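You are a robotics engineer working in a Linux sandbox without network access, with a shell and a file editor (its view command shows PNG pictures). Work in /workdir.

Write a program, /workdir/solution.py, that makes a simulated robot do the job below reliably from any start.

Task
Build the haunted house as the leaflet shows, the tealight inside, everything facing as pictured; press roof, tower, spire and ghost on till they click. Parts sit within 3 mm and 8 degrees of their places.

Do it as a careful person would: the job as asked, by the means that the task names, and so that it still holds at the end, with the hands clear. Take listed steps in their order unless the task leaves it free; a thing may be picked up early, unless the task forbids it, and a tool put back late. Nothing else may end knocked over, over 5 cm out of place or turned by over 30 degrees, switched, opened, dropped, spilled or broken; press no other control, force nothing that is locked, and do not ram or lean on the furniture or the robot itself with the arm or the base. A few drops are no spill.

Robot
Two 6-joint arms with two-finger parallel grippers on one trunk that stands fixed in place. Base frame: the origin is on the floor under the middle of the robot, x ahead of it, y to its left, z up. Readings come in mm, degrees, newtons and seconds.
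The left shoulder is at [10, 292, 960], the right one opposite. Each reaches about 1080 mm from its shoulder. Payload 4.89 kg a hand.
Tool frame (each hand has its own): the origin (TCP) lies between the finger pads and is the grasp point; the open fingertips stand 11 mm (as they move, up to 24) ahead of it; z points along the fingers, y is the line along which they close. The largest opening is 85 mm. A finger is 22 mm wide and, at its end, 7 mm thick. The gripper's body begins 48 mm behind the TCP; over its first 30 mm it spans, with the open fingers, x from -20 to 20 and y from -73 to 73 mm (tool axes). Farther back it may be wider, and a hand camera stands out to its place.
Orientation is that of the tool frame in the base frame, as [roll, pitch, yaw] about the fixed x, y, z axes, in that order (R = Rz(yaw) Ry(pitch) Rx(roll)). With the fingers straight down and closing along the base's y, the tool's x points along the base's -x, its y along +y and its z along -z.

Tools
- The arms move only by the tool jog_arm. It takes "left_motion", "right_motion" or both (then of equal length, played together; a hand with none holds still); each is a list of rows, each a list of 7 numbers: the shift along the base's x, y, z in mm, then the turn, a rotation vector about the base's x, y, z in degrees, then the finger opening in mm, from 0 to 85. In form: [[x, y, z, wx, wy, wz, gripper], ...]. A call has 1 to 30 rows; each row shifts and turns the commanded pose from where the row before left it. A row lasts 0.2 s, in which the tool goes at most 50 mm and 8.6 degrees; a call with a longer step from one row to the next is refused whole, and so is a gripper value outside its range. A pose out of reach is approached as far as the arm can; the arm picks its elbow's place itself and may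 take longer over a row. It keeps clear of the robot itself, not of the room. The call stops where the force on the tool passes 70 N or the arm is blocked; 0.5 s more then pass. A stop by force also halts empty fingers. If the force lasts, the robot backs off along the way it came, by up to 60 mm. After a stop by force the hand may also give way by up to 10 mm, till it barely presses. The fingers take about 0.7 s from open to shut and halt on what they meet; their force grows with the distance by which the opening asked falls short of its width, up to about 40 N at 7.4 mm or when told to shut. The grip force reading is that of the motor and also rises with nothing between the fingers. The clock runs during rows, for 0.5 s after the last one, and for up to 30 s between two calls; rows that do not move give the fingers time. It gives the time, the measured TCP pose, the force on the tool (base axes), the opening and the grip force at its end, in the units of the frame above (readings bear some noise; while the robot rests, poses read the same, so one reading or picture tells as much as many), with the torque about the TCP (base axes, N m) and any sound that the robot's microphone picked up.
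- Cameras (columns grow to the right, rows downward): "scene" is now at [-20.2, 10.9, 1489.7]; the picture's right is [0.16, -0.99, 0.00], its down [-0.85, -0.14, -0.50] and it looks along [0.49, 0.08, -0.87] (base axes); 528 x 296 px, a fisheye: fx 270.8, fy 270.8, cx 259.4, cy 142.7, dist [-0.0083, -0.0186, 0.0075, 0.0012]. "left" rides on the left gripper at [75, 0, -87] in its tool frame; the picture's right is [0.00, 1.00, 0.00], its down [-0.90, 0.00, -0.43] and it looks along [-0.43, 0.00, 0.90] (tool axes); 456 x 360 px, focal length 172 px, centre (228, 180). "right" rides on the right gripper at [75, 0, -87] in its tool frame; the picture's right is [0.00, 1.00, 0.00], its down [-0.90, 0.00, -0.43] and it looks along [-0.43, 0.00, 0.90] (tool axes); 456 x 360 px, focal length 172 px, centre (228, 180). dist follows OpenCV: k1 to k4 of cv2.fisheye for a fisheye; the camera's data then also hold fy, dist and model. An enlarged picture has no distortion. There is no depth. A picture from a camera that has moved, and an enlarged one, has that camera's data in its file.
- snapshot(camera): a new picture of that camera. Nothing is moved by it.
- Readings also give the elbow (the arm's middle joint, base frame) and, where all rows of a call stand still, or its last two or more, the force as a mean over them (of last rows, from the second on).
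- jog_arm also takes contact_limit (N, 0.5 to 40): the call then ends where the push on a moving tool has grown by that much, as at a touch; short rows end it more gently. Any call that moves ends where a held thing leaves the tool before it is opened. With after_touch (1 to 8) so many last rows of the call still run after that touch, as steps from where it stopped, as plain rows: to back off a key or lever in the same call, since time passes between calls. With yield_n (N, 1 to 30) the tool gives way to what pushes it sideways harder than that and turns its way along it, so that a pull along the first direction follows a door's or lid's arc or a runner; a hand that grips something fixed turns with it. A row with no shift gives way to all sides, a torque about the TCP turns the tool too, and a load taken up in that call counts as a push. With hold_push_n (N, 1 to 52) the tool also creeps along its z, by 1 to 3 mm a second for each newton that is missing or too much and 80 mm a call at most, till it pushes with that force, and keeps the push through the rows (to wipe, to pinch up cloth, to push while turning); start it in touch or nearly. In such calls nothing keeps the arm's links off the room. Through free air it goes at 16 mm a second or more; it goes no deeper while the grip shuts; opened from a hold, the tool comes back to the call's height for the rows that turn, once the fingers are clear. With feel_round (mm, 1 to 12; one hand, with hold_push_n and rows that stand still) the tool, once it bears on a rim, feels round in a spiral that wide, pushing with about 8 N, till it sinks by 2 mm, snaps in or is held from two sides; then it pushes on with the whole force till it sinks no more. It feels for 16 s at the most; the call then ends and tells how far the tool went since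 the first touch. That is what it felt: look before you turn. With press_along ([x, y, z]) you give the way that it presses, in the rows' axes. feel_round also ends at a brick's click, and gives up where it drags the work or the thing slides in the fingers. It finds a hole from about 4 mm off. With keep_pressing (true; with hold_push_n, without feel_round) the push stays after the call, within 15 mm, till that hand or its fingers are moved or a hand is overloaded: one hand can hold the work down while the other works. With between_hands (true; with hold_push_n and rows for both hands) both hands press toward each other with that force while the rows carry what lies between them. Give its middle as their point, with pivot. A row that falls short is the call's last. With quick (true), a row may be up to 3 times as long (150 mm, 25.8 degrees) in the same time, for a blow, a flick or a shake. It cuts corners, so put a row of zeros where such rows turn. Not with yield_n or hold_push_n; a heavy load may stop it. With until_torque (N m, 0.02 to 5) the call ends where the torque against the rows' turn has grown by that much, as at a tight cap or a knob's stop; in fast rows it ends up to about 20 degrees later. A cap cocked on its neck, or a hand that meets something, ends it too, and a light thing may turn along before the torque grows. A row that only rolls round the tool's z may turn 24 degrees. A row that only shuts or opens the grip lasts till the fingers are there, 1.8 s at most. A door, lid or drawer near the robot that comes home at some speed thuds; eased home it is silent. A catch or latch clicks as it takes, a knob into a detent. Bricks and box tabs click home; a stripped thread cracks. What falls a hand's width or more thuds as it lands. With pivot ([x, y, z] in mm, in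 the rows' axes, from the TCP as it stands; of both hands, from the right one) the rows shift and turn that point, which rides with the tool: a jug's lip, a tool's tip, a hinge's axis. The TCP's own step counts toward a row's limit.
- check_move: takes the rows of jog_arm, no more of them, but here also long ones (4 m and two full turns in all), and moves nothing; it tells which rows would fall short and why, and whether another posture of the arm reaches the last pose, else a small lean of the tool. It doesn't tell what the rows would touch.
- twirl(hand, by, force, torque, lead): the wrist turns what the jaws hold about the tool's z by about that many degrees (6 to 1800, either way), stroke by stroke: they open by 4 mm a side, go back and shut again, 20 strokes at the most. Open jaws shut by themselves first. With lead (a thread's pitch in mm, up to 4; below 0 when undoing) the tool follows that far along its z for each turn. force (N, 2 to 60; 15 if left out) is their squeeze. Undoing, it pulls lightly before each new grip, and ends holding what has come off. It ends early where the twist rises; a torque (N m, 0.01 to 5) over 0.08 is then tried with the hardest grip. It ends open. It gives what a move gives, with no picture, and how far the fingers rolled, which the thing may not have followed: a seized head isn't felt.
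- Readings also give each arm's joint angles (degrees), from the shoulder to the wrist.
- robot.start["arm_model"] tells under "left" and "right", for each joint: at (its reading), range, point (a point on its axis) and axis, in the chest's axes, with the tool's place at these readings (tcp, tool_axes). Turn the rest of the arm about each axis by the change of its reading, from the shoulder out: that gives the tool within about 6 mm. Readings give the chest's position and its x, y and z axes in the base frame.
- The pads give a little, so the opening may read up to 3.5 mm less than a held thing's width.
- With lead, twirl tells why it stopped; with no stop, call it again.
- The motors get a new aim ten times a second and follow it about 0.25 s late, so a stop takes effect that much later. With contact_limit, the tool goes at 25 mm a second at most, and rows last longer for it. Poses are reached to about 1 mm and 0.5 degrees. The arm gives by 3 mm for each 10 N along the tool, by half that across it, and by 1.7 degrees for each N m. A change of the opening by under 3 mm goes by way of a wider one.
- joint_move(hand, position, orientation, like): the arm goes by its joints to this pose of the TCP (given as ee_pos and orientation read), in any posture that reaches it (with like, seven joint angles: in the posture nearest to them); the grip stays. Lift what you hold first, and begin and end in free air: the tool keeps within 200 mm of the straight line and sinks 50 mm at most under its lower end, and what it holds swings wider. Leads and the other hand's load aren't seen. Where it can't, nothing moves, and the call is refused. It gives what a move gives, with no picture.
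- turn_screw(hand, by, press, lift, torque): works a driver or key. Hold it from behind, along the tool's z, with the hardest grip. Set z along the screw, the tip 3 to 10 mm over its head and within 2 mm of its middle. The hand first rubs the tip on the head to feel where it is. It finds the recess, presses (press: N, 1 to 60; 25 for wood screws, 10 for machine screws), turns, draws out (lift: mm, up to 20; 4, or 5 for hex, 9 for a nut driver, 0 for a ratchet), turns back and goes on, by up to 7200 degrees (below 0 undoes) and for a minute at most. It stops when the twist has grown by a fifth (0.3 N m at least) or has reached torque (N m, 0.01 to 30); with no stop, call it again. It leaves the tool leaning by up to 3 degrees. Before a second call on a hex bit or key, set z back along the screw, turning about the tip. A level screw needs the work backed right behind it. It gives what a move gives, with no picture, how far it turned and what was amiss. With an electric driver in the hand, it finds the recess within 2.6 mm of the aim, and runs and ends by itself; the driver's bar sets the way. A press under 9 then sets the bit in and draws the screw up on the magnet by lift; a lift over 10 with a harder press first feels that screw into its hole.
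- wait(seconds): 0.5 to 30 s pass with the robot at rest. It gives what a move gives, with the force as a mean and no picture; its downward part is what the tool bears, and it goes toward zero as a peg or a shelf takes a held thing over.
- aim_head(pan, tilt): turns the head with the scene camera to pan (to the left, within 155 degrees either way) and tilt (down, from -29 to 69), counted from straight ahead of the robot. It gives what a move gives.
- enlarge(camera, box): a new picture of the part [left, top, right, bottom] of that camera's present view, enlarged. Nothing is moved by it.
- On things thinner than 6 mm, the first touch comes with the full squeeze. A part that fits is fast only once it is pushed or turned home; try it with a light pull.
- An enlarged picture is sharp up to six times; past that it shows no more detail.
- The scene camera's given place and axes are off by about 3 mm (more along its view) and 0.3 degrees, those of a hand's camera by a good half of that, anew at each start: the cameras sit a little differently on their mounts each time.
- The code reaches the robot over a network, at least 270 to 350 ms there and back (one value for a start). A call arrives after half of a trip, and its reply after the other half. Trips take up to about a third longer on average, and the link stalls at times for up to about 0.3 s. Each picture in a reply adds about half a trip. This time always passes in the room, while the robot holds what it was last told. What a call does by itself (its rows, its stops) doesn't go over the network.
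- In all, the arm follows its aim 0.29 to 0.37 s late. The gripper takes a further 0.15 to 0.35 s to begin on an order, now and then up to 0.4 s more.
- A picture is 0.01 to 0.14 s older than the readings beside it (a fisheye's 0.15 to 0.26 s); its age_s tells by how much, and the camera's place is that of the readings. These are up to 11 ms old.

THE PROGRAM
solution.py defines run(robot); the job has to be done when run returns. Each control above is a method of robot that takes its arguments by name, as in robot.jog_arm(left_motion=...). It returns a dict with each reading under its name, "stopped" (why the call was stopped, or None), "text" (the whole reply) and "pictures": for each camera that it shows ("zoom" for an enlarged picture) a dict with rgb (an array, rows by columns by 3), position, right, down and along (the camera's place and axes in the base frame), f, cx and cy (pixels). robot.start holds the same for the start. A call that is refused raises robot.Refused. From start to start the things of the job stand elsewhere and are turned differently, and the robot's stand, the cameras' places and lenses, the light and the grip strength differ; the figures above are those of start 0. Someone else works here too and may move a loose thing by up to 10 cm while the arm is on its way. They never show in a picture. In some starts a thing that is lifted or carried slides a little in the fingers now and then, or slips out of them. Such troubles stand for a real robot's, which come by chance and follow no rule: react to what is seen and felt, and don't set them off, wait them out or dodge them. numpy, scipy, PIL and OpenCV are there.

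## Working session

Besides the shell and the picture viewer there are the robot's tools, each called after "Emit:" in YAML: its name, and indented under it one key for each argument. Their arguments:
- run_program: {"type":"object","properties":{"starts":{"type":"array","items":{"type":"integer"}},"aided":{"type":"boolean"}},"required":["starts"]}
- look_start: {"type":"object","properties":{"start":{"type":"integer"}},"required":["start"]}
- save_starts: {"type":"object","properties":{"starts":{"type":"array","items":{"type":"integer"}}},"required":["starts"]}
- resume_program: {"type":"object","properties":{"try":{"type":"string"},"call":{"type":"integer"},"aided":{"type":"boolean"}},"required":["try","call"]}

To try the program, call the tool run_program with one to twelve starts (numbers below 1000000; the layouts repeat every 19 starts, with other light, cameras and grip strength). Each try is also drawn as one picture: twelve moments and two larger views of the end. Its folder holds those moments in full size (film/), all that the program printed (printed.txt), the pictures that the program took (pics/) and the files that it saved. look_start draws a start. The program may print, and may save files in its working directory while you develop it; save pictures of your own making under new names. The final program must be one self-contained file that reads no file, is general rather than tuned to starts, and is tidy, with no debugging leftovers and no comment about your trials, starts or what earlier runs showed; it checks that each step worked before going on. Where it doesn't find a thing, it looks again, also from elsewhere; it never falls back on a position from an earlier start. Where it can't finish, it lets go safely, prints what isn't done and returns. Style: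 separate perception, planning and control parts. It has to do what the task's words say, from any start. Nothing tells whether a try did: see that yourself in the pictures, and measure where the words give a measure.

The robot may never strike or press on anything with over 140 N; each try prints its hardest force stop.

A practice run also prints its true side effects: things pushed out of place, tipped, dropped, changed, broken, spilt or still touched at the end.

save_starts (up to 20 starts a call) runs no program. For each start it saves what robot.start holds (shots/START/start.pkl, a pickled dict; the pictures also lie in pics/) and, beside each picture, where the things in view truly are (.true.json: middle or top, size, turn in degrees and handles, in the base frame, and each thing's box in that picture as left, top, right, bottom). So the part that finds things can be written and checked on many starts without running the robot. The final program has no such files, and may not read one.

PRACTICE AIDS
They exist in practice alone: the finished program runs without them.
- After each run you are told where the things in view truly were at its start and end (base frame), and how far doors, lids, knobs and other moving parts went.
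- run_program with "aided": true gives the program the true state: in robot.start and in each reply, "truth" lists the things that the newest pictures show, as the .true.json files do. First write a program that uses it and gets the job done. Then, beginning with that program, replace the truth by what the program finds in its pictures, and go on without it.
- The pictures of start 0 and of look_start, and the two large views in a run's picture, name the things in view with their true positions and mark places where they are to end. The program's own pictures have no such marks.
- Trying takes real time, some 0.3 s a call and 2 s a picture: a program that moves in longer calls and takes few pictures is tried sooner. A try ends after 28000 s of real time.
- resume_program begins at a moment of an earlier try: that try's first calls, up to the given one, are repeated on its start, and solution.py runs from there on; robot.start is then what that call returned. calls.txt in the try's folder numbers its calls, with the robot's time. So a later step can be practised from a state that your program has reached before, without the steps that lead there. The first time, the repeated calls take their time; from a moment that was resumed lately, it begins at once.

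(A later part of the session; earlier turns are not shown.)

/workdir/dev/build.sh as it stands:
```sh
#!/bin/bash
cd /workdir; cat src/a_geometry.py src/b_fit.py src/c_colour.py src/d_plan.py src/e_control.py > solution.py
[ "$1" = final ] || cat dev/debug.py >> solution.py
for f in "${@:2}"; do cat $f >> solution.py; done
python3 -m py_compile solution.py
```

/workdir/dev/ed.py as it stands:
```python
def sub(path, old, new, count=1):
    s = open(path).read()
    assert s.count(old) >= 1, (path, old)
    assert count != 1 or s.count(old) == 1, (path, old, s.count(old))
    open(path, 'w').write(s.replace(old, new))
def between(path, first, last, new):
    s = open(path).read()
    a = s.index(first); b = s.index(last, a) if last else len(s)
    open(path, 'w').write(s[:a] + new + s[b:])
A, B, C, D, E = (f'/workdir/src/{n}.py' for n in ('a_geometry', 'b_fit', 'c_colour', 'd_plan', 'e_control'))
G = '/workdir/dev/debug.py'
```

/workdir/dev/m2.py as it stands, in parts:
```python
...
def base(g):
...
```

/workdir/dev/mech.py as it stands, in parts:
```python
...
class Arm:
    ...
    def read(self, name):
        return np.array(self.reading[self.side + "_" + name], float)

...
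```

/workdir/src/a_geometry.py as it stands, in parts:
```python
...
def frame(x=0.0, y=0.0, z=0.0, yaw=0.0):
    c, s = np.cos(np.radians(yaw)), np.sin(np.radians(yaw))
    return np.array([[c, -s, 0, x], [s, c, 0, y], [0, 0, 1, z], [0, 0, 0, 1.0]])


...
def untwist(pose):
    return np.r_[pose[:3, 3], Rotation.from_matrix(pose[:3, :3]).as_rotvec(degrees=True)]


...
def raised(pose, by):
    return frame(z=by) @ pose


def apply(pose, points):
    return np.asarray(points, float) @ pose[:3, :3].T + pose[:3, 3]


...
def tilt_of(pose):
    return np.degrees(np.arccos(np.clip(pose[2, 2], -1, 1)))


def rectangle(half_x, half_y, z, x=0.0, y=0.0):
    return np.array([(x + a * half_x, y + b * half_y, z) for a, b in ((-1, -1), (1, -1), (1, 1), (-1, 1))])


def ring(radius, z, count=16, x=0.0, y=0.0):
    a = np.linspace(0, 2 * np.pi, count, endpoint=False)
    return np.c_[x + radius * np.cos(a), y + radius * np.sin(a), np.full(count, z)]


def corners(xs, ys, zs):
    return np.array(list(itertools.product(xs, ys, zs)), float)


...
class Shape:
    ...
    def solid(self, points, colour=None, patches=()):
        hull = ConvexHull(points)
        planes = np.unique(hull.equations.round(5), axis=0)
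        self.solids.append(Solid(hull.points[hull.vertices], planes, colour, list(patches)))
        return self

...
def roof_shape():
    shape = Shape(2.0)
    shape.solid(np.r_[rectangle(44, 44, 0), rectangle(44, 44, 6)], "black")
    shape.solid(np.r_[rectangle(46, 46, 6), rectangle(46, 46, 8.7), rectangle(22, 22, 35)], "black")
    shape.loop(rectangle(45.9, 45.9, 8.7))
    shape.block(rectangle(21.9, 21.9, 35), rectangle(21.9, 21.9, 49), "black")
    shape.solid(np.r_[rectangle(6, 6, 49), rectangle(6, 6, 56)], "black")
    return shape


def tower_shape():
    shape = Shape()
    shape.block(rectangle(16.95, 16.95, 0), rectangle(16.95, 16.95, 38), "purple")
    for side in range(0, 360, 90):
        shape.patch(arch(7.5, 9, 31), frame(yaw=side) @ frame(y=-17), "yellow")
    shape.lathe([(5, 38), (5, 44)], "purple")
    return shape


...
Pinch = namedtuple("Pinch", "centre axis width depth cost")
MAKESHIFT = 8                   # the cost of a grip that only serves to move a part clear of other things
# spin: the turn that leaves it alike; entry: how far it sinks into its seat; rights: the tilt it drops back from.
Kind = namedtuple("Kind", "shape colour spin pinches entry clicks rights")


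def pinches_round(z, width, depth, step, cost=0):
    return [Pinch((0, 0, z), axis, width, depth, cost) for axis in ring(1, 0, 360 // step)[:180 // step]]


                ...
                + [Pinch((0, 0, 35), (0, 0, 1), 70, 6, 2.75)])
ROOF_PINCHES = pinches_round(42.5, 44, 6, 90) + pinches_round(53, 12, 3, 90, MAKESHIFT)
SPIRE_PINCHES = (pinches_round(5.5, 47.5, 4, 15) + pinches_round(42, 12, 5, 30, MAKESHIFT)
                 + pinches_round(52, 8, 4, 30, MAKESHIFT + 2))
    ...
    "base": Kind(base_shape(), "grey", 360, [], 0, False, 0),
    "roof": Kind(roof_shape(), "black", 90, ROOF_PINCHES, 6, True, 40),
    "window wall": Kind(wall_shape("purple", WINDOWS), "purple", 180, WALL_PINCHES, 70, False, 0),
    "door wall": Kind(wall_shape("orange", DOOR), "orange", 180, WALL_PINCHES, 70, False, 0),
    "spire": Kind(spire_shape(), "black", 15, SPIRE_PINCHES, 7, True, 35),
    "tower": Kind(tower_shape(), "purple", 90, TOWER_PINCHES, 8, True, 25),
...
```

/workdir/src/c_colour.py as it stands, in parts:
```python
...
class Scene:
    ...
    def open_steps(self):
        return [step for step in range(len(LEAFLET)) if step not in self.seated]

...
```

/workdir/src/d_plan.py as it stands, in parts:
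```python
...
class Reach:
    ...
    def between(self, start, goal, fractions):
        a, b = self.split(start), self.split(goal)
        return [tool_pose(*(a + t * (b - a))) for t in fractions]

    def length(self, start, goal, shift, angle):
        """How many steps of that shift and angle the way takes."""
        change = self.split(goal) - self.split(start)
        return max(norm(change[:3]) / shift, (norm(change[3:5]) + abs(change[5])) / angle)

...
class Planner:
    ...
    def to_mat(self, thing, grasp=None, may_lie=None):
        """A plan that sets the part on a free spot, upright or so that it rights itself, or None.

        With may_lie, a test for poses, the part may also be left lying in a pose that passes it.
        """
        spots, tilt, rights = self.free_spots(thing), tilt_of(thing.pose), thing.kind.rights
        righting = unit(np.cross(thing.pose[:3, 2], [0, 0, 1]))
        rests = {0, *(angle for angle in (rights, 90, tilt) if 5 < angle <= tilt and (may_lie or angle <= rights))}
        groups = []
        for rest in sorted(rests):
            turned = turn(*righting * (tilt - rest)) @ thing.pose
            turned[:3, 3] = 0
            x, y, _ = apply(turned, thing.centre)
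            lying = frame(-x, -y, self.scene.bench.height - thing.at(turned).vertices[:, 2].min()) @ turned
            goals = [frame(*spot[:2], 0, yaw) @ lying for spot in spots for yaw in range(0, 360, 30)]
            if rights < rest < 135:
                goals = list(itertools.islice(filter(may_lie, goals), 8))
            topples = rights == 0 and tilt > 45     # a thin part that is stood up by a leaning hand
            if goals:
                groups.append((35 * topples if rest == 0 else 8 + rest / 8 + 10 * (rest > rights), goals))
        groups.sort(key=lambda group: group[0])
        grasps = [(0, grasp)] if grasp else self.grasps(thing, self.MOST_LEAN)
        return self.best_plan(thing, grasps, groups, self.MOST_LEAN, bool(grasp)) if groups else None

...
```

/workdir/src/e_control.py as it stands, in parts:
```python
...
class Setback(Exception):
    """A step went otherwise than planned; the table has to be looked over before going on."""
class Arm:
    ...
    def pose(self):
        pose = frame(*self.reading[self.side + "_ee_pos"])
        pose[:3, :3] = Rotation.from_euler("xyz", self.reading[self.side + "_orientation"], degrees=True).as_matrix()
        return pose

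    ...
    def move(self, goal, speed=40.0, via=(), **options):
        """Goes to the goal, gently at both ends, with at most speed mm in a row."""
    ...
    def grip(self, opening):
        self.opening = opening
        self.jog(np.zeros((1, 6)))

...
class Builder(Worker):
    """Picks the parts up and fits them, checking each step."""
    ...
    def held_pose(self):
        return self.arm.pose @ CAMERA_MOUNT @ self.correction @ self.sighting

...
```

Emit:
run_program:
  starts: [61,62,63,64,65,66,67,68,69,70,71,72]

```text
start 61: the program ran to its end; ended at 701 s after 348 calls; force stops 0; side effects: none; picture: runs/030_start61/film.png
truly, at the start (base frame, mm): house base middle [736.0, -320.0, 780.0], turned 92.0 degrees; door wall middle [689.0, -188.0, 778.0], turned -90.0 degrees; window wall middle [734.0, -188.0, 778.0], turned -90.0 degrees; window wall middle [779.0, -188.0, 778.0], turned -90.0 degrees; window wall middle [824.0, -188.0, 778.0], turned -90.0 degrees; battery tealight middle [610.0, -175.0, 757.0], turned 158.0 degrees; house roof middle [776.0, -533.0, 768.0], turned 0.0 degrees; house tower middle [592.0, -493.0, 762.0], turned 70.0 degrees; tower spire middle [643.0, -596.0, 770.0], turned -119.0 degrees; yard ghost middle [931.0, -334.0, 761.0], turned 0.0 degrees; grinning pumpkin middle [636.0, -28.0, 755.0], turned -76.0 degrees; top hat middle [631.0, 57.0, 753.0], turned -90.0 degrees; toy candle middle [738.0, 2.0, 770.0], turned -90.0 degrees; raven middle [610.0, 134.0, 757.0], turned -102.0 degrees; picket fence middle [781.0, -36.0, 766.0], turned -90.0 degrees; picket fence middle [781.0, 40.0, 766.0], turned -90.0 degrees
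truly, at the end (base frame, mm): house base middle [827.0, -355.0, 780.0], turned 88.0 degrees; door wall middle [849.0, -379.0, 785.0], turned 88.0 degrees; window wall middle [815.0, -412.0, 785.0], turned 178.0 degrees; window wall middle [783.0, -377.0, 785.0], turned 88.0 degrees; window wall middle [817.0, -345.0, 785.0], turned 178.0 degrees; battery tealight middle [816.0, -378.0, 767.0], turned 142.0 degrees; house roof middle [816.0, -378.0, 842.0], turned -1.0 degrees; house tower middle [816.0, -378.0, 885.0], turned 89.0 degrees; tower spire middle [816.0, -378.0, 931.0], turned -31.0 degrees; yard ghost middle [859.0, -304.0, 771.0], turned 88.0 degrees
The haunted house is built.

start 62: the program ran to its end; ended at 786 s after 383 calls; force stops 0; side effects: none; picture: runs/030_start62/film.png
truly, at the start (base frame, mm): house base middle [788.0, -233.0, 780.0], turned -163.0 degrees; door wall middle [638.0, -88.0, 778.0], turned -90.0 degrees; window wall middle [683.0, -88.0, 778.0], turned -90.0 degrees; window wall middle [728.0, -88.0, 778.0], turned -90.0 degrees; window wall middle [773.0, -88.0, 778.0], turned -90.0 degrees; battery tealight middle [542.0, -43.0, 757.0], turned 109.0 degrees; house roof middle [604.0, -244.0, 768.0], turned -149.0 degrees; house tower middle [610.0, -391.0, 762.0], turned 100.0 degrees; tower spire middle [729.0, -389.0, 770.0], turned -93.0 degrees; yard ghost middle [684.0, -497.0, 761.0], turned 4.0 degrees; grinning pumpkin middle [586.0, 72.0, 755.0], turned -76.0 degrees; top hat middle [581.0, 157.0, 753.0], turned -90.0 degrees; toy candle middle [688.0, 102.0, 770.0], turned -90.0 degrees; raven middle [560.0, 234.0, 757.0], turned -102.0 degrees; picket fence middle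 [731.0, 64.0, 766.0], turned -90.0 degrees; picket fence middle [731.0, 140.0, 766.0], turned -90.0 degrees
truly, at the end (base frame, mm): house base middle [788.0, -231.0, 780.0], turned -164.0 degrees; door wall middle [805.0, -202.0, 785.0], turned -164.0 degrees; window wall middle [846.0, -225.0, 785.0], turned 106.0 degrees; window wall middle [823.0, -266.0, 785.0], turned -164.0 degrees; window wall middle [782.0, -243.0, 785.0], turned 106.0 degrees; battery tealight middle [815.0, -234.0, 767.0], turned 95.0 degrees; house roof middle [814.0, -234.0, 842.0], turned -165.0 degrees; house tower middle [814.0, -234.0, 885.0], turned 106.0 degrees; tower spire middle [814.0, -234.0, 931.0], turned -77.0 degrees; yard ghost middle [730.0, -216.0, 771.0], turned -165.0 degrees; raven middle [560.0, 234.0, 757.0], turned -102.0 degrees; graveyard plinth middle [701.0, 307.0, 771.0], turned -90.0 degrees; top hat middle [581.0, 157.0, 753.0], turned -90.0 degrees; grinning pumpkin middle [586.0, 72.0, 755.0], turned -76.0 degrees
The haunted house is built.

start 63: the program ran to its end; ended at 770 s after 376 calls; force stops 0; side effects: none; picture: runs/030_start63/film.png
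truly, at the start (base frame, mm): house base middle [765.0, -259.0, 780.0], turned -144.0 degrees; door wall middle [739.0, -88.0, 778.0], turned -90.0 degrees; window wall middle [784.0, -88.0, 778.0], turned -90.0 degrees; window wall middle [829.0, -88.0, 778.0], turned -90.0 degrees; window wall middle [874.0, -88.0, 778.0], turned -90.0 degrees; battery tealight middle [880.0, -7.0, 757.0], turned 169.0 degrees; house roof middle [869.0, -436.0, 768.0], turned -151.0 degrees; house tower middle [911.0, -214.0, 762.0], turned -119.0 degrees; tower spire middle [629.0, -415.0, 770.0], turned -124.0 degrees; yard ghost middle [599.0, -332.0, 761.0], turned 136.0 degrees; grinning pumpkin middle [686.0, 72.0, 755.0], turned -76.0 degrees; top hat middle [681.0, 157.0, 753.0], turned -90.0 degrees; raven middle [660.0, 234.0, 757.0], turned -102.0 degrees; toy candle middle [788.0, 102.0, 770.0], turned -90.0 degrees; picket fence middle [831.0, 64.0, 766.0], turned -90.0 degrees; picket fence middle [831.0, 140.0, 766.0], turned -90.0 degrees
truly, at the end (base frame, mm): house base middle [761.0, -257.0, 780.0], turned -146.0 degrees; door wall middle [768.0, -225.0, 785.0], turned -146.0 degrees; window wall middle [814.0, -234.0, 785.0], turned 124.0 degrees; window wall middle [806.0, -280.0, 785.0], turned -146.0 degrees; window wall middle [760.0, -271.0, 785.0], turned 124.0 degrees; battery tealight middle [786.0, -252.0, 767.0], turned 128.0 degrees; house roof middle [787.0, -252.0, 842.0], turned -146.0 degrees; house tower middle [787.0, -252.0, 885.0], turned -56.0 degrees; tower spire middle [787.0, -252.0, 931.0], turned -90.0 degrees; yard ghost middle [701.0, -261.0, 771.0], turned -145.0 degrees; raven middle [660.0, 234.0, 757.0], turned -102.0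 degrees
The haunted house is built.

start 64: the program ran to its end; ended at 790 s after 375 calls; force stops 0; side effects: none; picture: runs/030_start64/film.png
truly, at the start (base frame, mm): house base middle [740.0, -269.0, 780.0], turned -84.0 degrees; door wall middle [739.0, -88.0, 778.0], turned -90.0 degrees; window wall middle [784.0, -88.0, 778.0], turned -90.0 degrees; window wall middle [829.0, -88.0, 778.0], turned -90.0 degrees; window wall middle [874.0, -88.0, 778.0], turned -90.0 degrees; battery tealight middle [795.0, -408.0, 757.0], turned 92.0 degrees; house roof middle [894.0, -309.0, 768.0], turned -74.0 degrees; house tower middle [655.0, -102.0, 762.0], turned 156.0 degrees; tower spire middle [656.0, -490.0, 770.0], turned 126.0 degrees; yard ghost middle [823.0, -524.0, 761.0], turned 40.0 degrees; grinning pumpkin middle [686.0, 72.0, 755.0], turned -76.0 degrees; top hat middle [681.0, 157.0, 753.0], turned -90.0 degrees; raven middle [660.0, 234.0, 757.0], turned -102.0 degrees; toy candle middle [788.0, 102.0, 770.0], turned -90.0 degrees; picket fence middle [831.0, 64.0, 766.0], turned -90.0 degrees; picket fence middle [831.0, 140.0, 766.0], turned -90.0 degrees
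truly, at the end (base frame, mm): house base middle [738.0, -267.0, 780.0], turned -83.0 degrees; door wall middle [712.0, -246.0, 785.0], turned 97.0 degrees; window wall middle [740.0, -209.0, 785.0], turned -173.0 degrees; window wall middle [778.0, -238.0, 785.0], turned 97.0 degrees; window wall middle [749.0, -275.0, 785.0], turned -173.0 degrees; battery tealight middle [744.0, -242.0, 767.0], turned 99.0 degrees; house roof middle [745.0, -242.0, 842.0], turned -83.0 degrees; house tower middle [745.0, -242.0, 885.0], turned -173.0 degrees; tower spire middle [745.0, -242.0, 931.0], turned -151.0 degrees; yard ghost middle [714.0, -323.0, 771.0], turned -82.0 degrees; raven middle [660.0, 234.0, 757.0], turned -102.0 degrees
The haunted house is built.

start 65: the program ran to its end; ended at 745 s after 365 calls; force stops 0; side effects: none; picture: runs/030_start65/film.png
truly, at the start (base frame, mm): house base middle [634.0, -399.0, 780.0], turned 178.0 degrees; door wall middle [539.0, -188.0, 778.0], turned -90.0 degrees; window wall middle [584.0, -188.0, 778.0], turned -90.0 degrees; window wall middle [629.0, -188.0, 778.0], turned -90.0 degrees; window wall middle [674.0, -188.0, 778.0], turned -90.0 degrees; battery tealight middle [439.0, -584.0, 757.0], turned 16.0 degrees; house roof middle [592.0, -562.0, 768.0], turned 45.0 degrees; house tower middle [487.0, -349.0, 762.0], turned 85.0 degrees; tower spire middle [435.0, -210.0, 770.0], turned -144.0 degrees; yard ghost middle [399.0, -334.0, 761.0], turned -130.0 degrees; toy candle middle [588.0, 2.0, 770.0], turned -90.0 degrees; picket fence middle [631.0, -36.0, 766.0], turned -90.0 degrees; grave cross middle [686.0, -36.0, 779.0], turned -90.0 degrees; grinning pumpkin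 middle [486.0, -28.0, 755.0], turned -76.0 degrees; picket fence middle [631.0, 40.0, 766.0], turned -90.0 degrees; gravestone middle [686.0, 40.0, 776.0], turned -90.0 degrees
truly, at the end (base frame, mm): house base middle [632.0, -400.0, 780.0], turned 177.0 degrees; door wall middle [657.0, -378.0, 785.0], turned 177.0 degrees; window wall middle [688.0, -413.0, 785.0], turned 87.0 degrees; window wall middle [653.0, -444.0, 785.0], turned 177.0 degrees; window wall middle [622.0, -410.0, 785.0], turned 87.0 degrees; house roof middle [655.0, -412.0, 842.0], turned -3.0 degrees; house tower middle [655.0, -412.0, 885.0], turned 87.0 degrees; tower spire middle [655.0, -412.0, 931.0], turned -163.0 degrees; yard ghost middle [581.0, -367.0, 771.0], turned 177.0 degrees; leg bone middle [664.0, 431.0, 767.0], turned -180.0 degrees; leg bone middle [664.0, 469.0, 767.0], turned 180.0 degrees; arm bone middle [665.0, 393.0, 768.0], turned 180.0 degrees; arm bone middle [665.0, 355.0, 768.0], turned 180.0 degrees; graveyard plinth middle [601.0, 207.0, 771.0], turned -90.0 degrees; raven middle [460.0, 134.0, 757.0], turned -102.0 degrees; picket fence middle [631.0, -36.0, 766.0], turned -90.0 degrees
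The haunted house is built.

start 66: the program ran to its end; ended at 817 s after 382 calls; force stops 0; side effects: none; picture: runs/030_start66/film.png
truly, at the start (base frame, mm): house base middle [702.0, -298.0, 780.0], turned -107.0 degrees; door wall middle [689.0, -138.0, 778.0], turned -90.0 degrees; window wall middle [734.0, -138.0, 778.0], turned -90.0 degrees; window wall middle [779.0, -138.0, 778.0], turned -90.0 degrees; window wall middle [824.0, -138.0, 778.0], turned -90.0 degrees; battery tealight middle [636.0, -525.0, 757.0], turned 75.0 degrees; house roof middle [846.0, -540.0, 768.0], turned -158.0 degrees; house tower middle [567.0, -230.0, 762.0], turned -156.0 degrees; tower spire middle [641.0, -446.0, 770.0], turned -75.0 degrees; yard ghost middle [863.0, -360.0, 761.0], turned 100.0 degrees; grinning pumpkin middle [636.0, 22.0, 755.0], turned -76.0 degrees; top hat middle [631.0, 107.0, 753.0], turned -90.0 degrees; toy candle middle [738.0, 52.0, 770.0], turned -90.0 degrees; raven middle [610.0, 184.0, 757.0], turned -102.0 degrees; picket fence middle [781.0, 14.0, 766.0], turned -90.0 degrees; picket fence middle [781.0, 90.0, 766.0], turned -90.0 degrees
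truly, at the end (base frame, mm): house base middle [700.0, -296.0, 780.0], turned -107.0 degrees; door wall middle [686.0, -267.0, 785.0], turned -107.0 degrees; window wall middle [727.0, -245.0, 785.0], turned 163.0 degrees; window wall middle [749.0, -286.0, 785.0], turned -107.0 degrees; window wall middle [708.0, -308.0, 785.0], turned 163.0 degrees; battery tealight middle [716.0, -276.0, 767.0], turned -118.0 degrees; house roof middle [717.0, -276.0, 842.0], turned -107.0 degrees; house tower middle [717.0, -276.0, 885.0], turned 163.0 degrees; tower spire middle [717.0, -276.0, 931.0], turned -92.0 degrees; yard ghost middle [656.0, -337.0, 771.0], turned -107.0 degrees; raven middle [610.0, 184.0, 757.0], turned -102.0 degrees
The haunted house is built.

start 67: the program ran to its end; ended at 580 s after 289 calls; force stops 0; side effects: none; picture: runs/030_start67/film.png
truly, at the start (base frame, mm): house base middle [743.0, -243.0, 780.0], turned 91.0 degrees; door wall middle [689.0, -88.0, 778.0], turned -90.0 degrees; window wall middle [734.0, -88.0, 778.0], turned -90.0 degrees; window wall middle [779.0, -88.0, 778.0], turned -90.0 degrees; window wall middle [824.0, -88.0, 778.0], turned -90.0 degrees; battery tealight middle [606.0, -92.0, 757.0], turned -116.0 degrees; house roof middle [745.0, -436.0, 768.0], turned 84.0 degrees; house tower middle [584.0, -480.0, 762.0], turned 124.0 degrees; tower spire middle [609.0, -274.0, 770.0], turned -160.0 degrees; yard ghost middle [851.0, -171.0, 761.0], turned -37.0 degrees; grinning pumpkin middle [636.0, 72.0, 755.0], turned -76.0 degrees; top hat middle [631.0, 157.0, 753.0], turned -90.0 degrees; toy candle middle [738.0, 102.0, 770.0], turned -90.0 degrees; raven middle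 [610.0, 234.0, 757.0], turned -102.0 degrees; picket fence middle [781.0, 64.0, 766.0], turned -90.0 degrees; picket fence middle [781.0, 140.0, 766.0], turned -90.0 degrees
truly, at the end (base frame, mm): house base middle [743.0, -243.0, 780.0], turned 90.0 degrees; door wall middle [766.0, -266.0, 785.0], turned -90.0 degrees; window wall middle [733.0, -299.0, 785.0], turned -180.0 degrees; window wall middle [700.0, -267.0, 785.0], turned -90.0 degrees; window wall middle [733.0, -233.0, 785.0], turned -180.0 degrees; battery tealight middle [733.0, -266.0, 767.0], turned -146.0 degrees; house roof middle [733.0, -267.0, 842.0], turned -179.0 degrees; house tower middle [733.0, -267.0, 885.0], turned -180.0 degrees; tower spire middle [733.0, -267.0, 931.0], turned -174.0 degrees; yard ghost middle [773.0, -190.0, 771.0], turned 90.0 degrees; raven middle [610.0, 234.0, 757.0], turned -102.0 degrees; top hat middle [631.0, 157.0, 753.0], turned -90.0 degrees
The haunted house is built.

start 68: the program ran to its end; ended at 679 s after 355 calls; force stops 0; side effects: none; picture: runs/030_start68/film.png
truly, at the start (base frame, mm): house base middle [696.0, -256.0, 780.0], turned -91.0 degrees; door wall middle [639.0, -88.0, 778.0], turned -90.0 degrees; window wall middle [684.0, -88.0, 778.0], turned -90.0 degrees; window wall middle [729.0, -88.0, 778.0], turned -90.0 degrees; window wall middle [774.0, -88.0, 778.0], turned -90.0 degrees; battery tealight middle [837.0, -196.0, 757.0], turned 37.0 degrees; house roof middle [645.0, -410.0, 768.0], turned -176.0 degrees; house tower middle [819.0, -374.0, 762.0], turned 44.0 degrees; tower spire middle [530.0, -339.0, 770.0], turned -94.0 degrees; yard ghost middle [564.0, -35.0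, 761.0], turned 125.0 degrees; toy candle middle [688.0, 102.0, 770.0], turned -90.0 degrees; grinning pumpkin middle [586.0, 72.0, 755.0], turned -76.0 degrees; picket fence middle [731.0, 64.0, 766.0], turned -90.0 degrees; picket fence middle [731.0, 140.0, 766.0], turned -90.0 degrees; top hat middle [581.0, 157.0, 753.0], turned -90.0 degrees; grave cross middle [786.0, 64.0, 779.0], turned -90.0 degrees
truly, at the end (base frame, mm): house base middle [696.0, -256.0, 780.0], turned -91.0 degrees; door wall middle [673.0, -231.0, 785.0], turned -91.0 degrees; window wall middle [708.0, -199.0, 785.0], turned 179.0 degrees; window wall middle [740.0, -233.0, 785.0], turned -91.0 degrees; window wall middle [706.0, -265.0, 785.0], turned 179.0 degrees; battery tealight middle [706.0, -232.0, 767.0], turned 21.0 degrees; house roof middle [707.0, -232.0, 842.0], turned 179.0 degrees; house tower middle [707.0, -232.0, 885.0], turned 89.0 degrees; tower spire middle [707.0, -232.0, 931.0], turned -95.0 degrees; yard ghost middle [664.0, -307.0, 771.0], turned -91.0 degrees; raven middle [560.0, 234.0, 757.0], turned -102.0 degrees; graveyard plinth middle [701.0, 307.0, 771.0], turned -90.0 degrees; top hat middle [581.0, 157.0, 753.0], turned -90.0 degrees; grinning pumpkin middle [586.0, 72.0, 755.0], turned -76.0 degrees
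The haunted house is built.

start 69: the program ran to its end; ended at 773 s after 368 calls; force stops 0; side effects: none; picture: runs/030_start69/film.png
truly, at the start (base frame, mm): house base middle [683.0, -296.0, 780.0], turned 100.0 degrees; door wall middle [689.0, -138.0, 778.0], turned -90.0 degrees; window wall middle [734.0, -138.0, 778.0], turned -90.0 degrees; window wall middle [779.0, -138.0, 778.0], turned -90.0 degrees; window wall middle [824.0, -138.0, 778.0], turned -90.0 degrees; battery tealight middle [747.0, -437.0, 757.0], turned 69.0 degrees; house roof middle [883.0, -232.0, 768.0], turned 91.0 degrees; house tower middle [676.0, -510.0, 762.0], turned 118.0 degrees; tower spire middle [844.0, -375.0, 770.0], turned 120.0 degrees; yard ghost middle [686.0, -580.0, 761.0], turned -105.0 degrees; grinning pumpkin middle [636.0, 22.0, 755.0], turned -76.0 degrees; top hat middle [631.0, 107.0, 753.0], turned -90.0 degrees; toy candle middle [738.0, 52.0, 770.0], turned -90.0 degrees; raven middle [610.0, 184.0, 757.0], turned -102.0 degrees; picket fence middle [781.0, 14.0, 766.0], turned -90.0 degrees; picket fence middle [781.0, 90.0, 766.0], turned -90.0 degrees
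truly, at the end (base frame, mm): house base middle [682.0, -297.0, 780.0], turned 100.0 degrees; door wall middle [708.0, -316.0, 785.0], turned 100.0 degrees; window wall middle [682.0, -355.0, 785.0], turned -170.0 degrees; window wall middle [644.0, -328.0, 785.0], turned 100.0 degrees; window wall middle [670.0, -290.0, 785.0], turned -170.0 degrees; battery tealight middle [677.0, -322.0, 767.0], turned 79.0 degrees; house roof middle [676.0, -322.0, 842.0], turned 100.0 degrees; house tower middle [676.0, -322.0, 885.0], turned -170.0 degrees; tower spire middle [676.0, -322.0, 931.0], turned 131.0 degrees; yard ghost middle [703.0, -240.0, 771.0], turned 100.0 degrees; raven middle [610.0, 184.0, 757.0], turned -102.0 degrees
The haunted house is built.

start 70: the program ran to its end; ended at 828 s after 399 calls; force stops 0; side effects: none; picture: runs/030_start70/film.png
truly, at the start (base frame, mm): house base middle [853.0, -283.0, 780.0], turned -5.0 degrees; door wall middle [739.0, -88.0, 778.0], turned -90.0 degrees; window wall middle [784.0, -88.0, 778.0], turned -90.0 degrees; window wall middle [829.0, -88.0, 778.0], turned -90.0 degrees; window wall middle [874.0, -88.0, 778.0], turned -90.0 degrees; battery tealight middle [614.0, -244.0, 757.0], turned 126.0 degrees; house roof middle [794.0, -460.0, 768.0], turned 179.0 degrees; house tower middle [881.0, -406.0, 762.0], turned -5.0 degrees; tower spire middle [705.0, -211.0, 770.0], turned -124.0 degrees; yard ghost middle [786.0, -173.0, 761.0], turned 76.0 degrees; grinning pumpkin middle [686.0, 72.0, 755.0], turned -76.0 degrees; top hat middle [681.0, 157.0, 753.0], turned -90.0 degrees; raven middle [660.0, 234.0, 757.0], turned -102.0 degrees; toy candle middle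 [788.0, 102.0, 770.0], turned -90.0 degrees; picket fence middle [831.0, 64.0, 766.0], turned -90.0 degrees; picket fence middle [831.0, 140.0, 766.0], turned -90.0 degrees
truly, at the end (base frame, mm): house base middle [851.0, -277.0, 780.0], turned -3.0 degrees; door wall middle [826.0, -299.0, 785.0], turned 177.0 degrees; window wall middle [795.0, -264.0, 785.0], turned -93.0 degrees; window wall middle [830.0, -233.0, 785.0], turned 177.0 degrees; window wall middle [861.0, -268.0, 785.0], turned 87.0 degrees; battery tealight middle [829.0, -266.0, 767.0], turned 123.0 degrees; house roof middle [828.0, -266.0, 842.0], turned -93.0 degrees; house tower middle [828.0, -266.0, 885.0], turned -3.0 degrees; tower spire middle [828.0, -266.0, 931.0], turned -123.0 degrees; yard ghost middle [901.0, -311.0, 771.0], turned -3.0 degrees; raven middle [660.0, 234.0, 757.0], turned -102.0 degrees
The haunted house is built.

start 71: the program ran to its end; ended at 995 s after 465 calls; force stops 0; side effects: none; picture: runs/030_start71/film.png
truly, at the start (base frame, mm): house base middle [671.0, -274.0, 780.0], turned 143.0 degrees; door wall middle [639.0, -88.0, 778.0], turned -90.0 degrees; window wall middle [684.0, -88.0, 778.0], turned -90.0 degrees; window wall middle [729.0, -88.0, 778.0], turned -90.0 degrees; window wall middle [774.0, -88.0, 778.0], turned -90.0 degrees; battery tealight middle [487.0, -166.0, 757.0], turned 73.0 degrees; house roof middle [795.0, -462.0, 768.0], turned 68.0 degrees; house tower middle [590.0, -425.0, 762.0], turned 18.0 degrees; tower spire middle [515.0, -457.0, 770.0], turned 94.0 degrees; yard ghost middle [527.0, -321.0, 761.0], turned -106.0 degrees; grinning pumpkin middle [586.0, 72.0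, 755.0], turned -76.0 degrees; toy candle middle [688.0, 102.0, 770.0], turned -90.0 degrees; picket fence middle [731.0, 64.0, 766.0], turned -90.0 degrees; top hat middle [581.0, 157.0, 753.0], turned -90.0 degrees; grave cross middle [786.0, 64.0, 779.0], turned -90.0 degrees; picket fence middle [731.0, 140.0, 766.0], turned -90.0 degrees
truly, at the end (base frame, mm): house base middle [670.0, -274.0, 780.0], turned 143.0 degrees; door wall middle [703.0, -270.0, 785.0], turned 143.0 degrees; window wall middle [709.0, -317.0, 785.0], turned -127.0 degrees; window wall middle [663.0, -323.0, 785.0], turned 143.0 degrees; window wall middle [656.0, -277.0, 785.0], turned -127.0 degrees; battery tealight middle [683.0, -297.0, 767.0], turned -75.0 degrees; house roof middle [683.0, -297.0, 842.0], turned -37.0 degrees; house tower middle [683.0, -297.0, 885.0], turned -37.0 degrees; tower spire middle [683.0, -297.0, 931.0], turned 88.0 degrees; yard ghost middle [646.0, -219.0, 771.0], turned 143.0 degrees; raven middle [560.0, 234.0, 757.0], turned -102.0 degrees; graveyard plinth middle [701.0, 307.0, 771.0], turned -90.0 degrees; top hat middle [581.0, 157.0, 753.0], turned -90.0 degrees; grinning pumpkin middle [586.0, 72.0, 755.0], turned -76.0 degrees
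The haunted house is built.

start 72: the program ran to its end; ended at 931 s after 446 calls; force stops 0; side effects: none; picture: runs/030_start72/film.png
truly, at the start (base frame, mm): house base middle [687.0, -264.0, 780.0], turned 70.0 degrees; door wall middle [639.0, -88.0, 778.0], turned -90.0 degrees; window wall middle [684.0, -88.0, 778.0], turned -90.0 degrees; window wall middle [729.0, -88.0, 778.0], turned -90.0 degrees; window wall middle [774.0, -88.0, 778.0], turned -90.0 degrees; battery tealight middle [738.0, -7.0, 757.0], turned 64.0 degrees; house roof middle [773.0, -443.0, 768.0], turned -174.0 degrees; house tower middle [560.0, -539.0, 762.0], turned 28.0 degrees; tower spire middle [522.0, -132.0, 770.0], turned 33.0 degrees; yard ghost middle [810.0, -273.0, 761.0], turned 117.0 degrees; grinning pumpkin middle [586.0, 72.0, 755.0], turned -76.0 degrees; top hat middle [581.0, 157.0, 753.0], turned -90.0 degrees; toy candle middle [688.0, 102.0, 770.0], turned -90.0 degrees; picket fence middle [731.0, 64.0, 766.0], turned -90.0 degrees; picket fence middle [731.0, 140.0, 766.0], turned -90.0 degrees; raven middle [560.0, 234.0, 757.0], turned -102.0 degrees
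truly, at the end (base frame, mm): house base middle [688.0, -267.0, 780.0], turned 70.0 degrees; door wall middle [701.0, -297.0, 785.0], turned -111.0 degrees; window wall middle [659.0, -317.0, 785.0], turned 160.0 degrees; window wall middle [639.0, -275.0, 785.0], turned -110.0 degrees; window wall middle [682.0, -255.0, 785.0], turned 160.0 degrees; battery tealight middle [670.0, -287.0, 767.0], turned -30.0 degrees; house roof middle [670.0, -286.0, 842.0], turned -110.0 degrees; house tower middle [670.0, -286.0, 885.0], turned 70.0 degrees; tower spire middle [670.0, -286.0, 931.0], turned -19.0 degrees; yard ghost middle [734.0, -229.0, 771.0], turned 71.0 degrees; raven middle [560.0, 234.0, 757.0], turned -102.0 degrees; graveyard plinth middle [701.0, 307.0, 771.0], turned -90.0 degrees; top hat middle [581.0, 157.0, 753.0], turned -90.0 degrees; grinning pumpkin middle [586.0, 72.0, 755.0], turned -76.0 degrees
The haunted house is built.
```

```bash
cd /workdir; cat > dev/sb.sh <<'EOF'
#!/bin/bash
for d in /workdir/runs/$1_*; do echo "--- ${d##*_} feel_round $(grep -c feel_round $d/log.txt) unclicked $(awk '/===== roof/{f=1} f' $d/log.txt | grep -c 'release clicked True' | awk '{print 4-$1}')"; grep -E "SETBACK|  locate" $d/log.txt | sed 's/; the commanded.*//; s/, \[.ov.*//' | cut -c1-160; done
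EOF
chmod +x dev/sb.sh; dev/sb.sh 030; grep -n "rest base\|standing base" runs/030_start61/log.txt | head -8 | cut -c1-160
```

```text
--- start61 feel_round 0 unclicked 0
!!! SETBACK 65.6 the views of the base disagree
--- start62 feel_round 1 unclicked 0
--- start63 feel_round 0 unclicked 0
!!! SETBACK 352.6 stopped in row 6 (right hand): the held thing left the tool
  locate door wall 3.7s ('[738.3 -80.8 751.8 yaw 89.1 tilt 20.2]', [739.7, -92.8, 784.7]
!!! SETBACK 470.6 the roof is not where it was
  locate roof 4.6s ('[892.3 -352.9 739.7 yaw 29.9 tilt 0.0]', [892.3, -352.9, 767.7]
--- start64 feel_round 0 unclicked 0
--- start65 feel_round 0 unclicked 0
!!! SETBACK 438.3 stopped in row 5 (right hand): the held thing left the tool
  locate roof 5.0s ('[592.9 -563.4 739.7 yaw 45.1 tilt 0.0]', [592.9, -563.4, 767.7]
--- start66 feel_round 0 unclicked 0
!!! SETBACK 122.3 stopped in row 28 (right hand): the held thing left the tool
  locate tealight 3.7s ('[727.7 -280.7 767.9 yaw -90.5 tilt 90.7]', [710.8, -280.1, 767.7]
  locate tealight 2.9s ('[573.7 -87.9 739.4 yaw 0.0 tilt 0.0]', [573.7, -87.9, 756.3]
--- start67 feel_round 0 unclicked 0
--- start68 feel_round 0 unclicked 0
  locate ghost 6.0s ('[563.3 -35.2 740.5 yaw 23.3 tilt 0.0]', [563.3, -35.2, 760.8]
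--- start69 feel_round 0 unclicked 0
!!! SETBACK 564.2 the ghost is not where it was
  locate ghost 6.2s ('[775.5 -535.1 740.3 yaw 7.3 tilt 0.0]', [775.5, -535.1, 760.6]
--- start70 feel_round 1 unclicked 0
!!! SETBACK 505.6 stopped in row 9 (right hand): the held thing left the tool
  locate tower 3.1s ('[882.4 -408.0 740.3 yaw -4.4 tilt 0.0]', [882.4, -408.0, 762.3]
!!! SETBACK 617.2 the spire is not where it was
  locate spire 6.3s ('[607.0 -226.6 740.3 yaw -0.0 tilt 0.0]', [607.0, -226.6, 772.3]
--- start71 feel_round 0 unclicked 0
!!! SETBACK 101.5 stopped in row 15 (right hand): the held thing left the tool
  locate tealight 3.5s ('[677.6 -296.3 754.2 yaw -96.3 tilt 12.2]', [681.2, -296.8, 770.7]
!!! SETBACK 193.0 the hand has no room to fit the tealight as it holds it
  locate tealight 2.4s ('[517.0 -144.9 740.4 yaw -0.0 tilt 0.0]', [517.0, -144.9, 757.4]
!!! SETBACK 470.6 stopped in row 7 (right hand): the held thing left the tool
  locate window wall 4.5s ('[682.3 -88.2 743.5 yaw -90.0 tilt 3.0]', [684.1, -88.0, 778.5]
!!! SETBACK 677.9 stopped in row 11 (right hand): the held thing left the tool
  locate roof 4.4s ('[781.9 -438.5 740.4 yaw 63.0 tilt 0.0]', [781.9, -438.5, 768.4]
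--- start72 feel_round 4 unclicked 0
!!! SETBACK 324.7 stopped in row 7 (right hand): the held thing left the tool
  locate window wall 4.6s ('[682.9 -74.0 756.6 yaw -98.5 tilt 33.3]', [689.7, -91.9, 785.9]
!!! SETBACK 466.8 stopped in row 7 (right hand): the held thing left the tool
  locate door wall 3.7s ('[640.0 -87.8 742.8 yaw -89.7 tilt 0.0]', [640.0, -87.8, 777.8]
3:  standing base 0.86 [737.1 -321.3 740.0 yaw 91.6 tilt 0.0] 1.3s
10:  rest base [736.6 -320.3 740.0 yaw 92.0 tilt 0.0] share 0.95 moved [-0.55, 1.03, -0.0] 0.4 ov001 []
15:  standing base 0.72 [830.6 -356.1 740.0 yaw 90.1 tilt 0.0] 0.9s
23:  rest base [830.5 -352.8 740.0 yaw 89.1 tilt 0.0] share 0.89 moved [-0.15, 3.33, -0.0] -1.02 ov003 []
36:  rest base [830.0 -352.2 739.9 yaw 89.0 tilt 0.0] share 0.81 moved [-0.13, 0.07, 0.0] -0.02 ov009 []
39:  rest base [830.5 -352.3 739.9 yaw 88.9 tilt 0.0] share 0.96 moved [0.57, -0.1, -0.0] -0.08 ov011 []
44:  rest base [831.5 -352.3 739.9 yaw 89.0 tilt 0.0] share 0.91 moved [0.99, -0.05, 0.0] 0.07 ov012 []
57:  rest base [831.0 -352.1 739.9 yaw 89.0 tilt 0.0] share 0.94 moved [-0.52, 0.27, -0.0] 0.08 ov018 []
```

```bash
cd /workdir && export OMP_NUM_THREADS=1 OPENBLAS_NUM_THREADS=1; rm -rf old/src_030; cp -r src old/src_030; cat dev/sab.py; python3 - <<'EOF'
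exec(open('/workdir/dev/ed.py').read())
sub(A,'''    shape.solid(np.r_[rectangle(44, 44, 0), rectangle(44, 44, 6)], "black")
''','''    for side in range(0, 360, 90):
        shape.solid(apply(frame(yaw=side), corners((41.3, 44), (-44, 44), (0, 6))), "black")
''')
sub(A,'''ROOF_PINCHES = pinches_round(42.5, 44, 6, 90) + pinches_round(53, 12, 3, 90, MAKESHIFT)
''','''ROOF_PINCHES = (pinches_round(42.5, 44, 6, 90) + pinches_round(53, 12, 3, 90, MAKESHIFT)
                + [Pinch(42.6 * axis + (0, 0, 2), axis, 2.7, 3, MAKESHIFT) for axis in ring(1, 0, 4)])
''')
EOF
cd dev; timeout 500 python3 t26.py "range(16)" "[5]"
```

```text
# ---- development only: drops each part once, somewhere on its way ----
_dropped = set(); _carry = Builder.carry
def _sab(self, goal, height):
    step = self.scene.open_steps()[0]
    if step not in _dropped and step in SAB:
        _dropped.add(step); arm = self.arm
        rng = np.random.default_rng(int(abs(goal[0, 3] * 100)) + step)
        self.held.pose = self.held_pose()
        route = self.planner.route(arm.aim, raised(goal, height) @ inv(self.held.pose) @ arm.pose, arm.width, self.held)
        arm.move(route[0], 25); f = rng.uniform(0.2, 0.85)
        poses = arm.reach.between(route[0], route[1], np.linspace(0, 1, int(arm.reach.length(route[0], route[1], 25, 7)) + 3))
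        n = max(2, int(f * len(poses))); poses = poses[:n + 1]
        rows = [[*(b[:3, 3] - a[:3, 3]), *untwist(b @ inv(a))[3:], 0.0] for a, b in zip(poses, poses[1:])][:30]
        for row in rows[-3:]: row[6] = min(85.0, self.grasp.width + 12.0)
        arm.reading = self.robot.jog_arm(right_motion=[[float(x) for x in r] for r in rows]); arm.aim = arm.pose; arm.grip(0)
        raise Setback(f"TEST drop {self.held.name} at {f:.2f}")
    _carry(self, goal, height)
Builder.carry = _sab
SAB = range(9)
0 roof 121 rack w44 lean 30 rest 40 1s
1 roof 121 spire w2.7 lean 0 rest 90 5s
2 roof 156 wall w2.7 lean 45 rest 90 3s
3 roof 156 spire w2.7 lean 30 rest 90 2s
4 roof 121 base w2.7 lean 10 rest 90 2s
5 roof 121 spire w44 lean 45 rest 40 1s
6 roof 156 wall w2.7 lean 26 rest 156 3s
7 roof 72 base w44 lean 30 rest 0 2s
8 roof 121 base w2.7 lean 0 rest 90 3s
9 roof 121 base w2.7 lean 0 rest 90 5s
10 roof 121 tower w2.7 lean 10 rest 90 2s
11 roof 156 tower w2.7 lean 20 rest 90 2s
12 roof 72 rack w44 lean 20 rest 0 1s
13 roof 121 tower w2.7 lean 10 rest 90 4s
14 roof 121 leaflet w2.7 lean 10 rest 90 4s
15 roof 121 ghost w2.7 lean 0 rest 90 6s
```

```bash
cd /workdir && export OMP_NUM_THREADS=1 OPENBLAS_NUM_THREADS=1; cd dev; (timeout 550 python3 t13b.py 0 8 "[5]" > /tmp/a.txt &  timeout 550 python3 t13b.py 8 16 "[5]" > /tmp/b.txt; wait); cat /tmp/a.txt /tmp/b.txt | sed 's/ @\[[^]]*\] top \[[^]]*\]//g'
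```

```text
0 L0 roof tilt 72 at [-41.  36.] room 31: ok 55>17 z814 0s
1 L1 roof tilt 72 at [ -95. -153.] room 40: (38>34 rest 0) room 90 ok 0>0 z814 1s
2 L2 roof tilt 121 at [  10. -103.] room 28: (20>61 rest 40) room 86 ok 0>0 z814 1s
3 L3 roof tilt 156 at [ 102. -230.] room 40: (20>20 rest 156) room 107 (0>0 rest 156) room 107 (0>0 rest 156) room 107 (0>0 rest 156) room 107 (0>0 rest 156) room 107 LOOP 121s
4 L4 roof tilt 121 at [  52. -126.] room 40: (30>51 rest 40) room 92 ok 0>0 z814 1s
5 L5 roof tilt 156 at [-59.   2.] room 40: (20>46 rest 90) room 127 (30>51 rest 40) room 126 ok 0>0 z814 28s
6 L6 roof tilt 121 at [  72. -163.] room 40: (10>21 rest 90) room 111 (10>21 rest 90) room 111 (10>21 rest 90) room 111 (10>21 rest 90) room 111 (10>21 rest 90) room 111 LOOP 192s
7 L7 roof tilt 121 at [ 146. -103.] room 17: FAIL 5s
8 L8 roof tilt 121 at [  98. -188.] room 40: (20>61 rest 40) room 125 ok 0>0 z814 2s
9 L9 roof tilt 121 at [ 121. -213.] room 40: (10>21 rest 90) room 93 (38>43 rest 40) room 97 ok 0>0 z814 16s
10 L10 roof tilt 156 at [ -31. -171.] room 40: (20>46 rest 90) room 91 (30>51 rest 40) room 87 ok 0>0 z814 11s
11 L11 roof tilt 121 at [ -40. -124.] room 5: (0>31 rest 90) room 104 (38>43 rest 40) room 107 ok 0>0 z814 17s
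12 L12 roof tilt 121 at [167.  31.] room 29: (0>31 rest 90) room 84 (10>21 rest 90) room 84 (10>21 rest 90) room 84 (10>21 rest 90) room 84 (10>21 rest 90) room 84 LOOP 207s
13 L13 roof tilt 156 at [  45. -140.] room 9: (20>46 rest 90) room 99 (0>31 rest 90) room 99 (0>31 rest 90) room 99 (0>31 rest 90) room 99 (0>31 rest 90) room 99 LOOP 208s
14 L14 roof tilt 121 at [ 144. -248.] room 12: (20>51 rest 90) room 91 (30>51 rest 40) room 89 ok 0>0 z814 17s
15 L15 roof tilt 121 at [  91. -163.] room 35: (20>61 rest 40) room 90 ok 0>0 z814 1s
```

```bash
cd /workdir && export OMP_NUM_THREADS=1 OPENBLAS_NUM_THREADS=1; python3 - <<'EOF'
exec(open('/workdir/dev/ed.py').read())
sub(A,'''# spin: the turn that leaves it alike; entry: how far it sinks into its seat; rights: the tilt it drops back from.
Kind = namedtuple("Kind", "shape colour spin pinches entry clicks rights")''','''# spin: the turn that leaves it alike; entry: how far it sinks into its seat;
# rights: the tilt that it drops back upright from; lies: its tilt when it lies on its side.
Kind = namedtuple("Kind", "shape colour spin pinches entry clicks rights lies", defaults=[90])''')
sub(A,'ROOF_PINCHES, 6, True, 40)','ROOF_PINCHES, 6, True, 40, 121)')
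sub(A,'SPIRE_PINCHES, 7, True, 35)','SPIRE_PINCHES, 7, True, 35, 112)')
sub(D,'''        rests = {0, *(angle for angle in (rights, 90, tilt) if 5 < angle <= tilt and (may_lie or angle <= rights))}
''','''        rests = {0, *(rest for rest in (rights, thing.kind.lies, tilt) if 5 < rest <= (tilt if may_lie else min(tilt, rights)))}
''')
sub(D,'''        rests = {0, *(rest for rest in (rights, thing.kind.lies, tilt) if 5 < rest <= (tilt if may_lie else min(tilt, rights)))}
        groups = []
        for rest in sorted(rests):
''','''        most, groups = tilt if may_lie else min(tilt, rights), []
        for rest in sorted({0, *(angle for angle in (rights, thing.kind.lies, tilt) if 5 < angle <= most)}):
''')
EOF
cd dev; (timeout 550 python3 t13b.py 0 8 "[5]" > /tmp/a.txt &  timeout 550 python3 t13b.py 8 16 "[5]" > /tmp/b.txt; wait); cat /tmp/a.txt /tmp/b.txt | sed 's/ @\[[^]]*\] top \[[^]]*\]//g'
```

```text
0 L0 roof tilt 72 at [-41.  36.] room 31: ok 55>17 z814 0s
1 L1 roof tilt 72 at [ -95. -153.] room 40: (38>34 rest 0) room 90 ok 0>0 z814 1s
2 L2 roof tilt 121 at [  10. -103.] room 28: (20>61 rest 40) room 86 ok 0>0 z814 1s
3 L3 roof tilt 156 at [ 102. -230.] room 40: (20>20 rest 156) room 107 (30>5 rest 121) room 91 (20>61 rest 40) room 91 ok 0>0 z814 46s
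4 L4 roof tilt 121 at [  52. -126.] room 40: (30>51 rest 40) room 92 ok 0>0 z814 1s
5 L5 roof tilt 156 at [-59.   2.] room 40: (0>35 rest 121) room 127 (30>51 rest 40) room 126 ok 0>0 z814 25s
6 L6 roof tilt 121 at [  72. -163.] room 40: (0>0 rest 121) room 92 (55>66 rest 0) room 92 ok 0>0 z814 21s
7 L7 roof tilt 121 at [ 146. -103.] room 17: FAIL 3s
8 L8 roof tilt 121 at [  98. -188.] room 40: (20>61 rest 40) room 125 ok 0>0 z814 2s
9 L9 roof tilt 121 at [ 121. -213.] room 40: (10>10 rest 121) room 92 (38>43 rest 40) room 97 ok 0>0 z814 9s
10 L10 roof tilt 156 at [ -31. -171.] room 40: (0>35 rest 121) room 92 (30>51 rest 40) room 87 ok 0>0 z814 10s
11 L11 roof tilt 121 at [ -40. -124.] room 5: (0>0 rest 121) room 103 (38>43 rest 40) room 107 ok 0>0 z814 9s
12 L12 roof tilt 121 at [167.  31.] room 29: (0>0 rest 121) room 92 (55>66 rest 0) room 92 ok 0>0 z814 21s
13 L13 roof tilt 156 at [  45. -140.] room 9: (10>25 rest 121) room 98 (55>66 rest 0) room 92 ok 0>0 z814 18s
14 L14 roof tilt 121 at [ 144. -248.] room 12: (20>20 rest 121) room 92 (30>51 rest 40) room 89 ok 0>0 z814 12s
15 L15 roof tilt 121 at [  91. -163.] room 35: (20>61 rest 40) room 90 ok 0>0 z814 1s
```

```bash
cd /workdir && cat > dev/sab2.py <<'EOF'

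# ---- development only: drops some parts once, near the house ----
_dropped = set(); _carry = Builder.carry; _SAB = []
def _sab(self, goal, height):
    step = self.scene.open_steps()[0]
    if not _SAB:
        rng = np.random.default_rng(int(abs(self.scene.base.pose[0, 3] * 1000))); _SAB.extend([rng.integers(1, 5), 5, rng.integers(6, 9)])
    if step not in _dropped and step in _SAB and goal[2, 3] > self.scene.bench.height + 8 and tilt_of(goal) < 3:
        _dropped.add(step); arm = self.arm
        rng = np.random.default_rng(int(abs(goal[0, 3] * 100)) + step)
        arm.move(raised(arm.aim, 6), 4)
        self.held.pose = self.held_pose()
        route = self.planner.route(arm.aim, raised(goal, height) @ inv(self.held.pose) @ arm.pose, arm.width, self.held)
        for w in route[:-1]: arm.move(w, 25)
        d = rng.uniform(10, 80); f = max(0.1, 1 - d / norm(route[-1][:2, 3] - route[-2][:2, 3]))
        poses = arm.reach.between(route[-2], route[-1], np.linspace(0, f, int(f * arm.reach.length(route[-2], route[-1], 25, 7)) + 4))
        rows = [[*(b[:3, 3] - a[:3, 3]), *untwist(b @ inv(a))[3:], 0.0] for a, b in zip(poses, poses[1:])][:30]
        for row in rows[-2:]: row[6] = min(85.0, self.grasp.width + 12.0)
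        arm.reading = self.robot.jog_arm(right_motion=[[float(x) for x in r] for r in rows]); arm.aim = arm.pose; self.robot.wait(seconds=1); arm.grip(0)
        raise Setback(f"TEST drop {self.held.name} at {d:.0f}")
    _carry(self, goal, height)
Builder.carry = _sab
EOF
dev/build.sh dev dev/sab2.py
```

```text
(no output)
```

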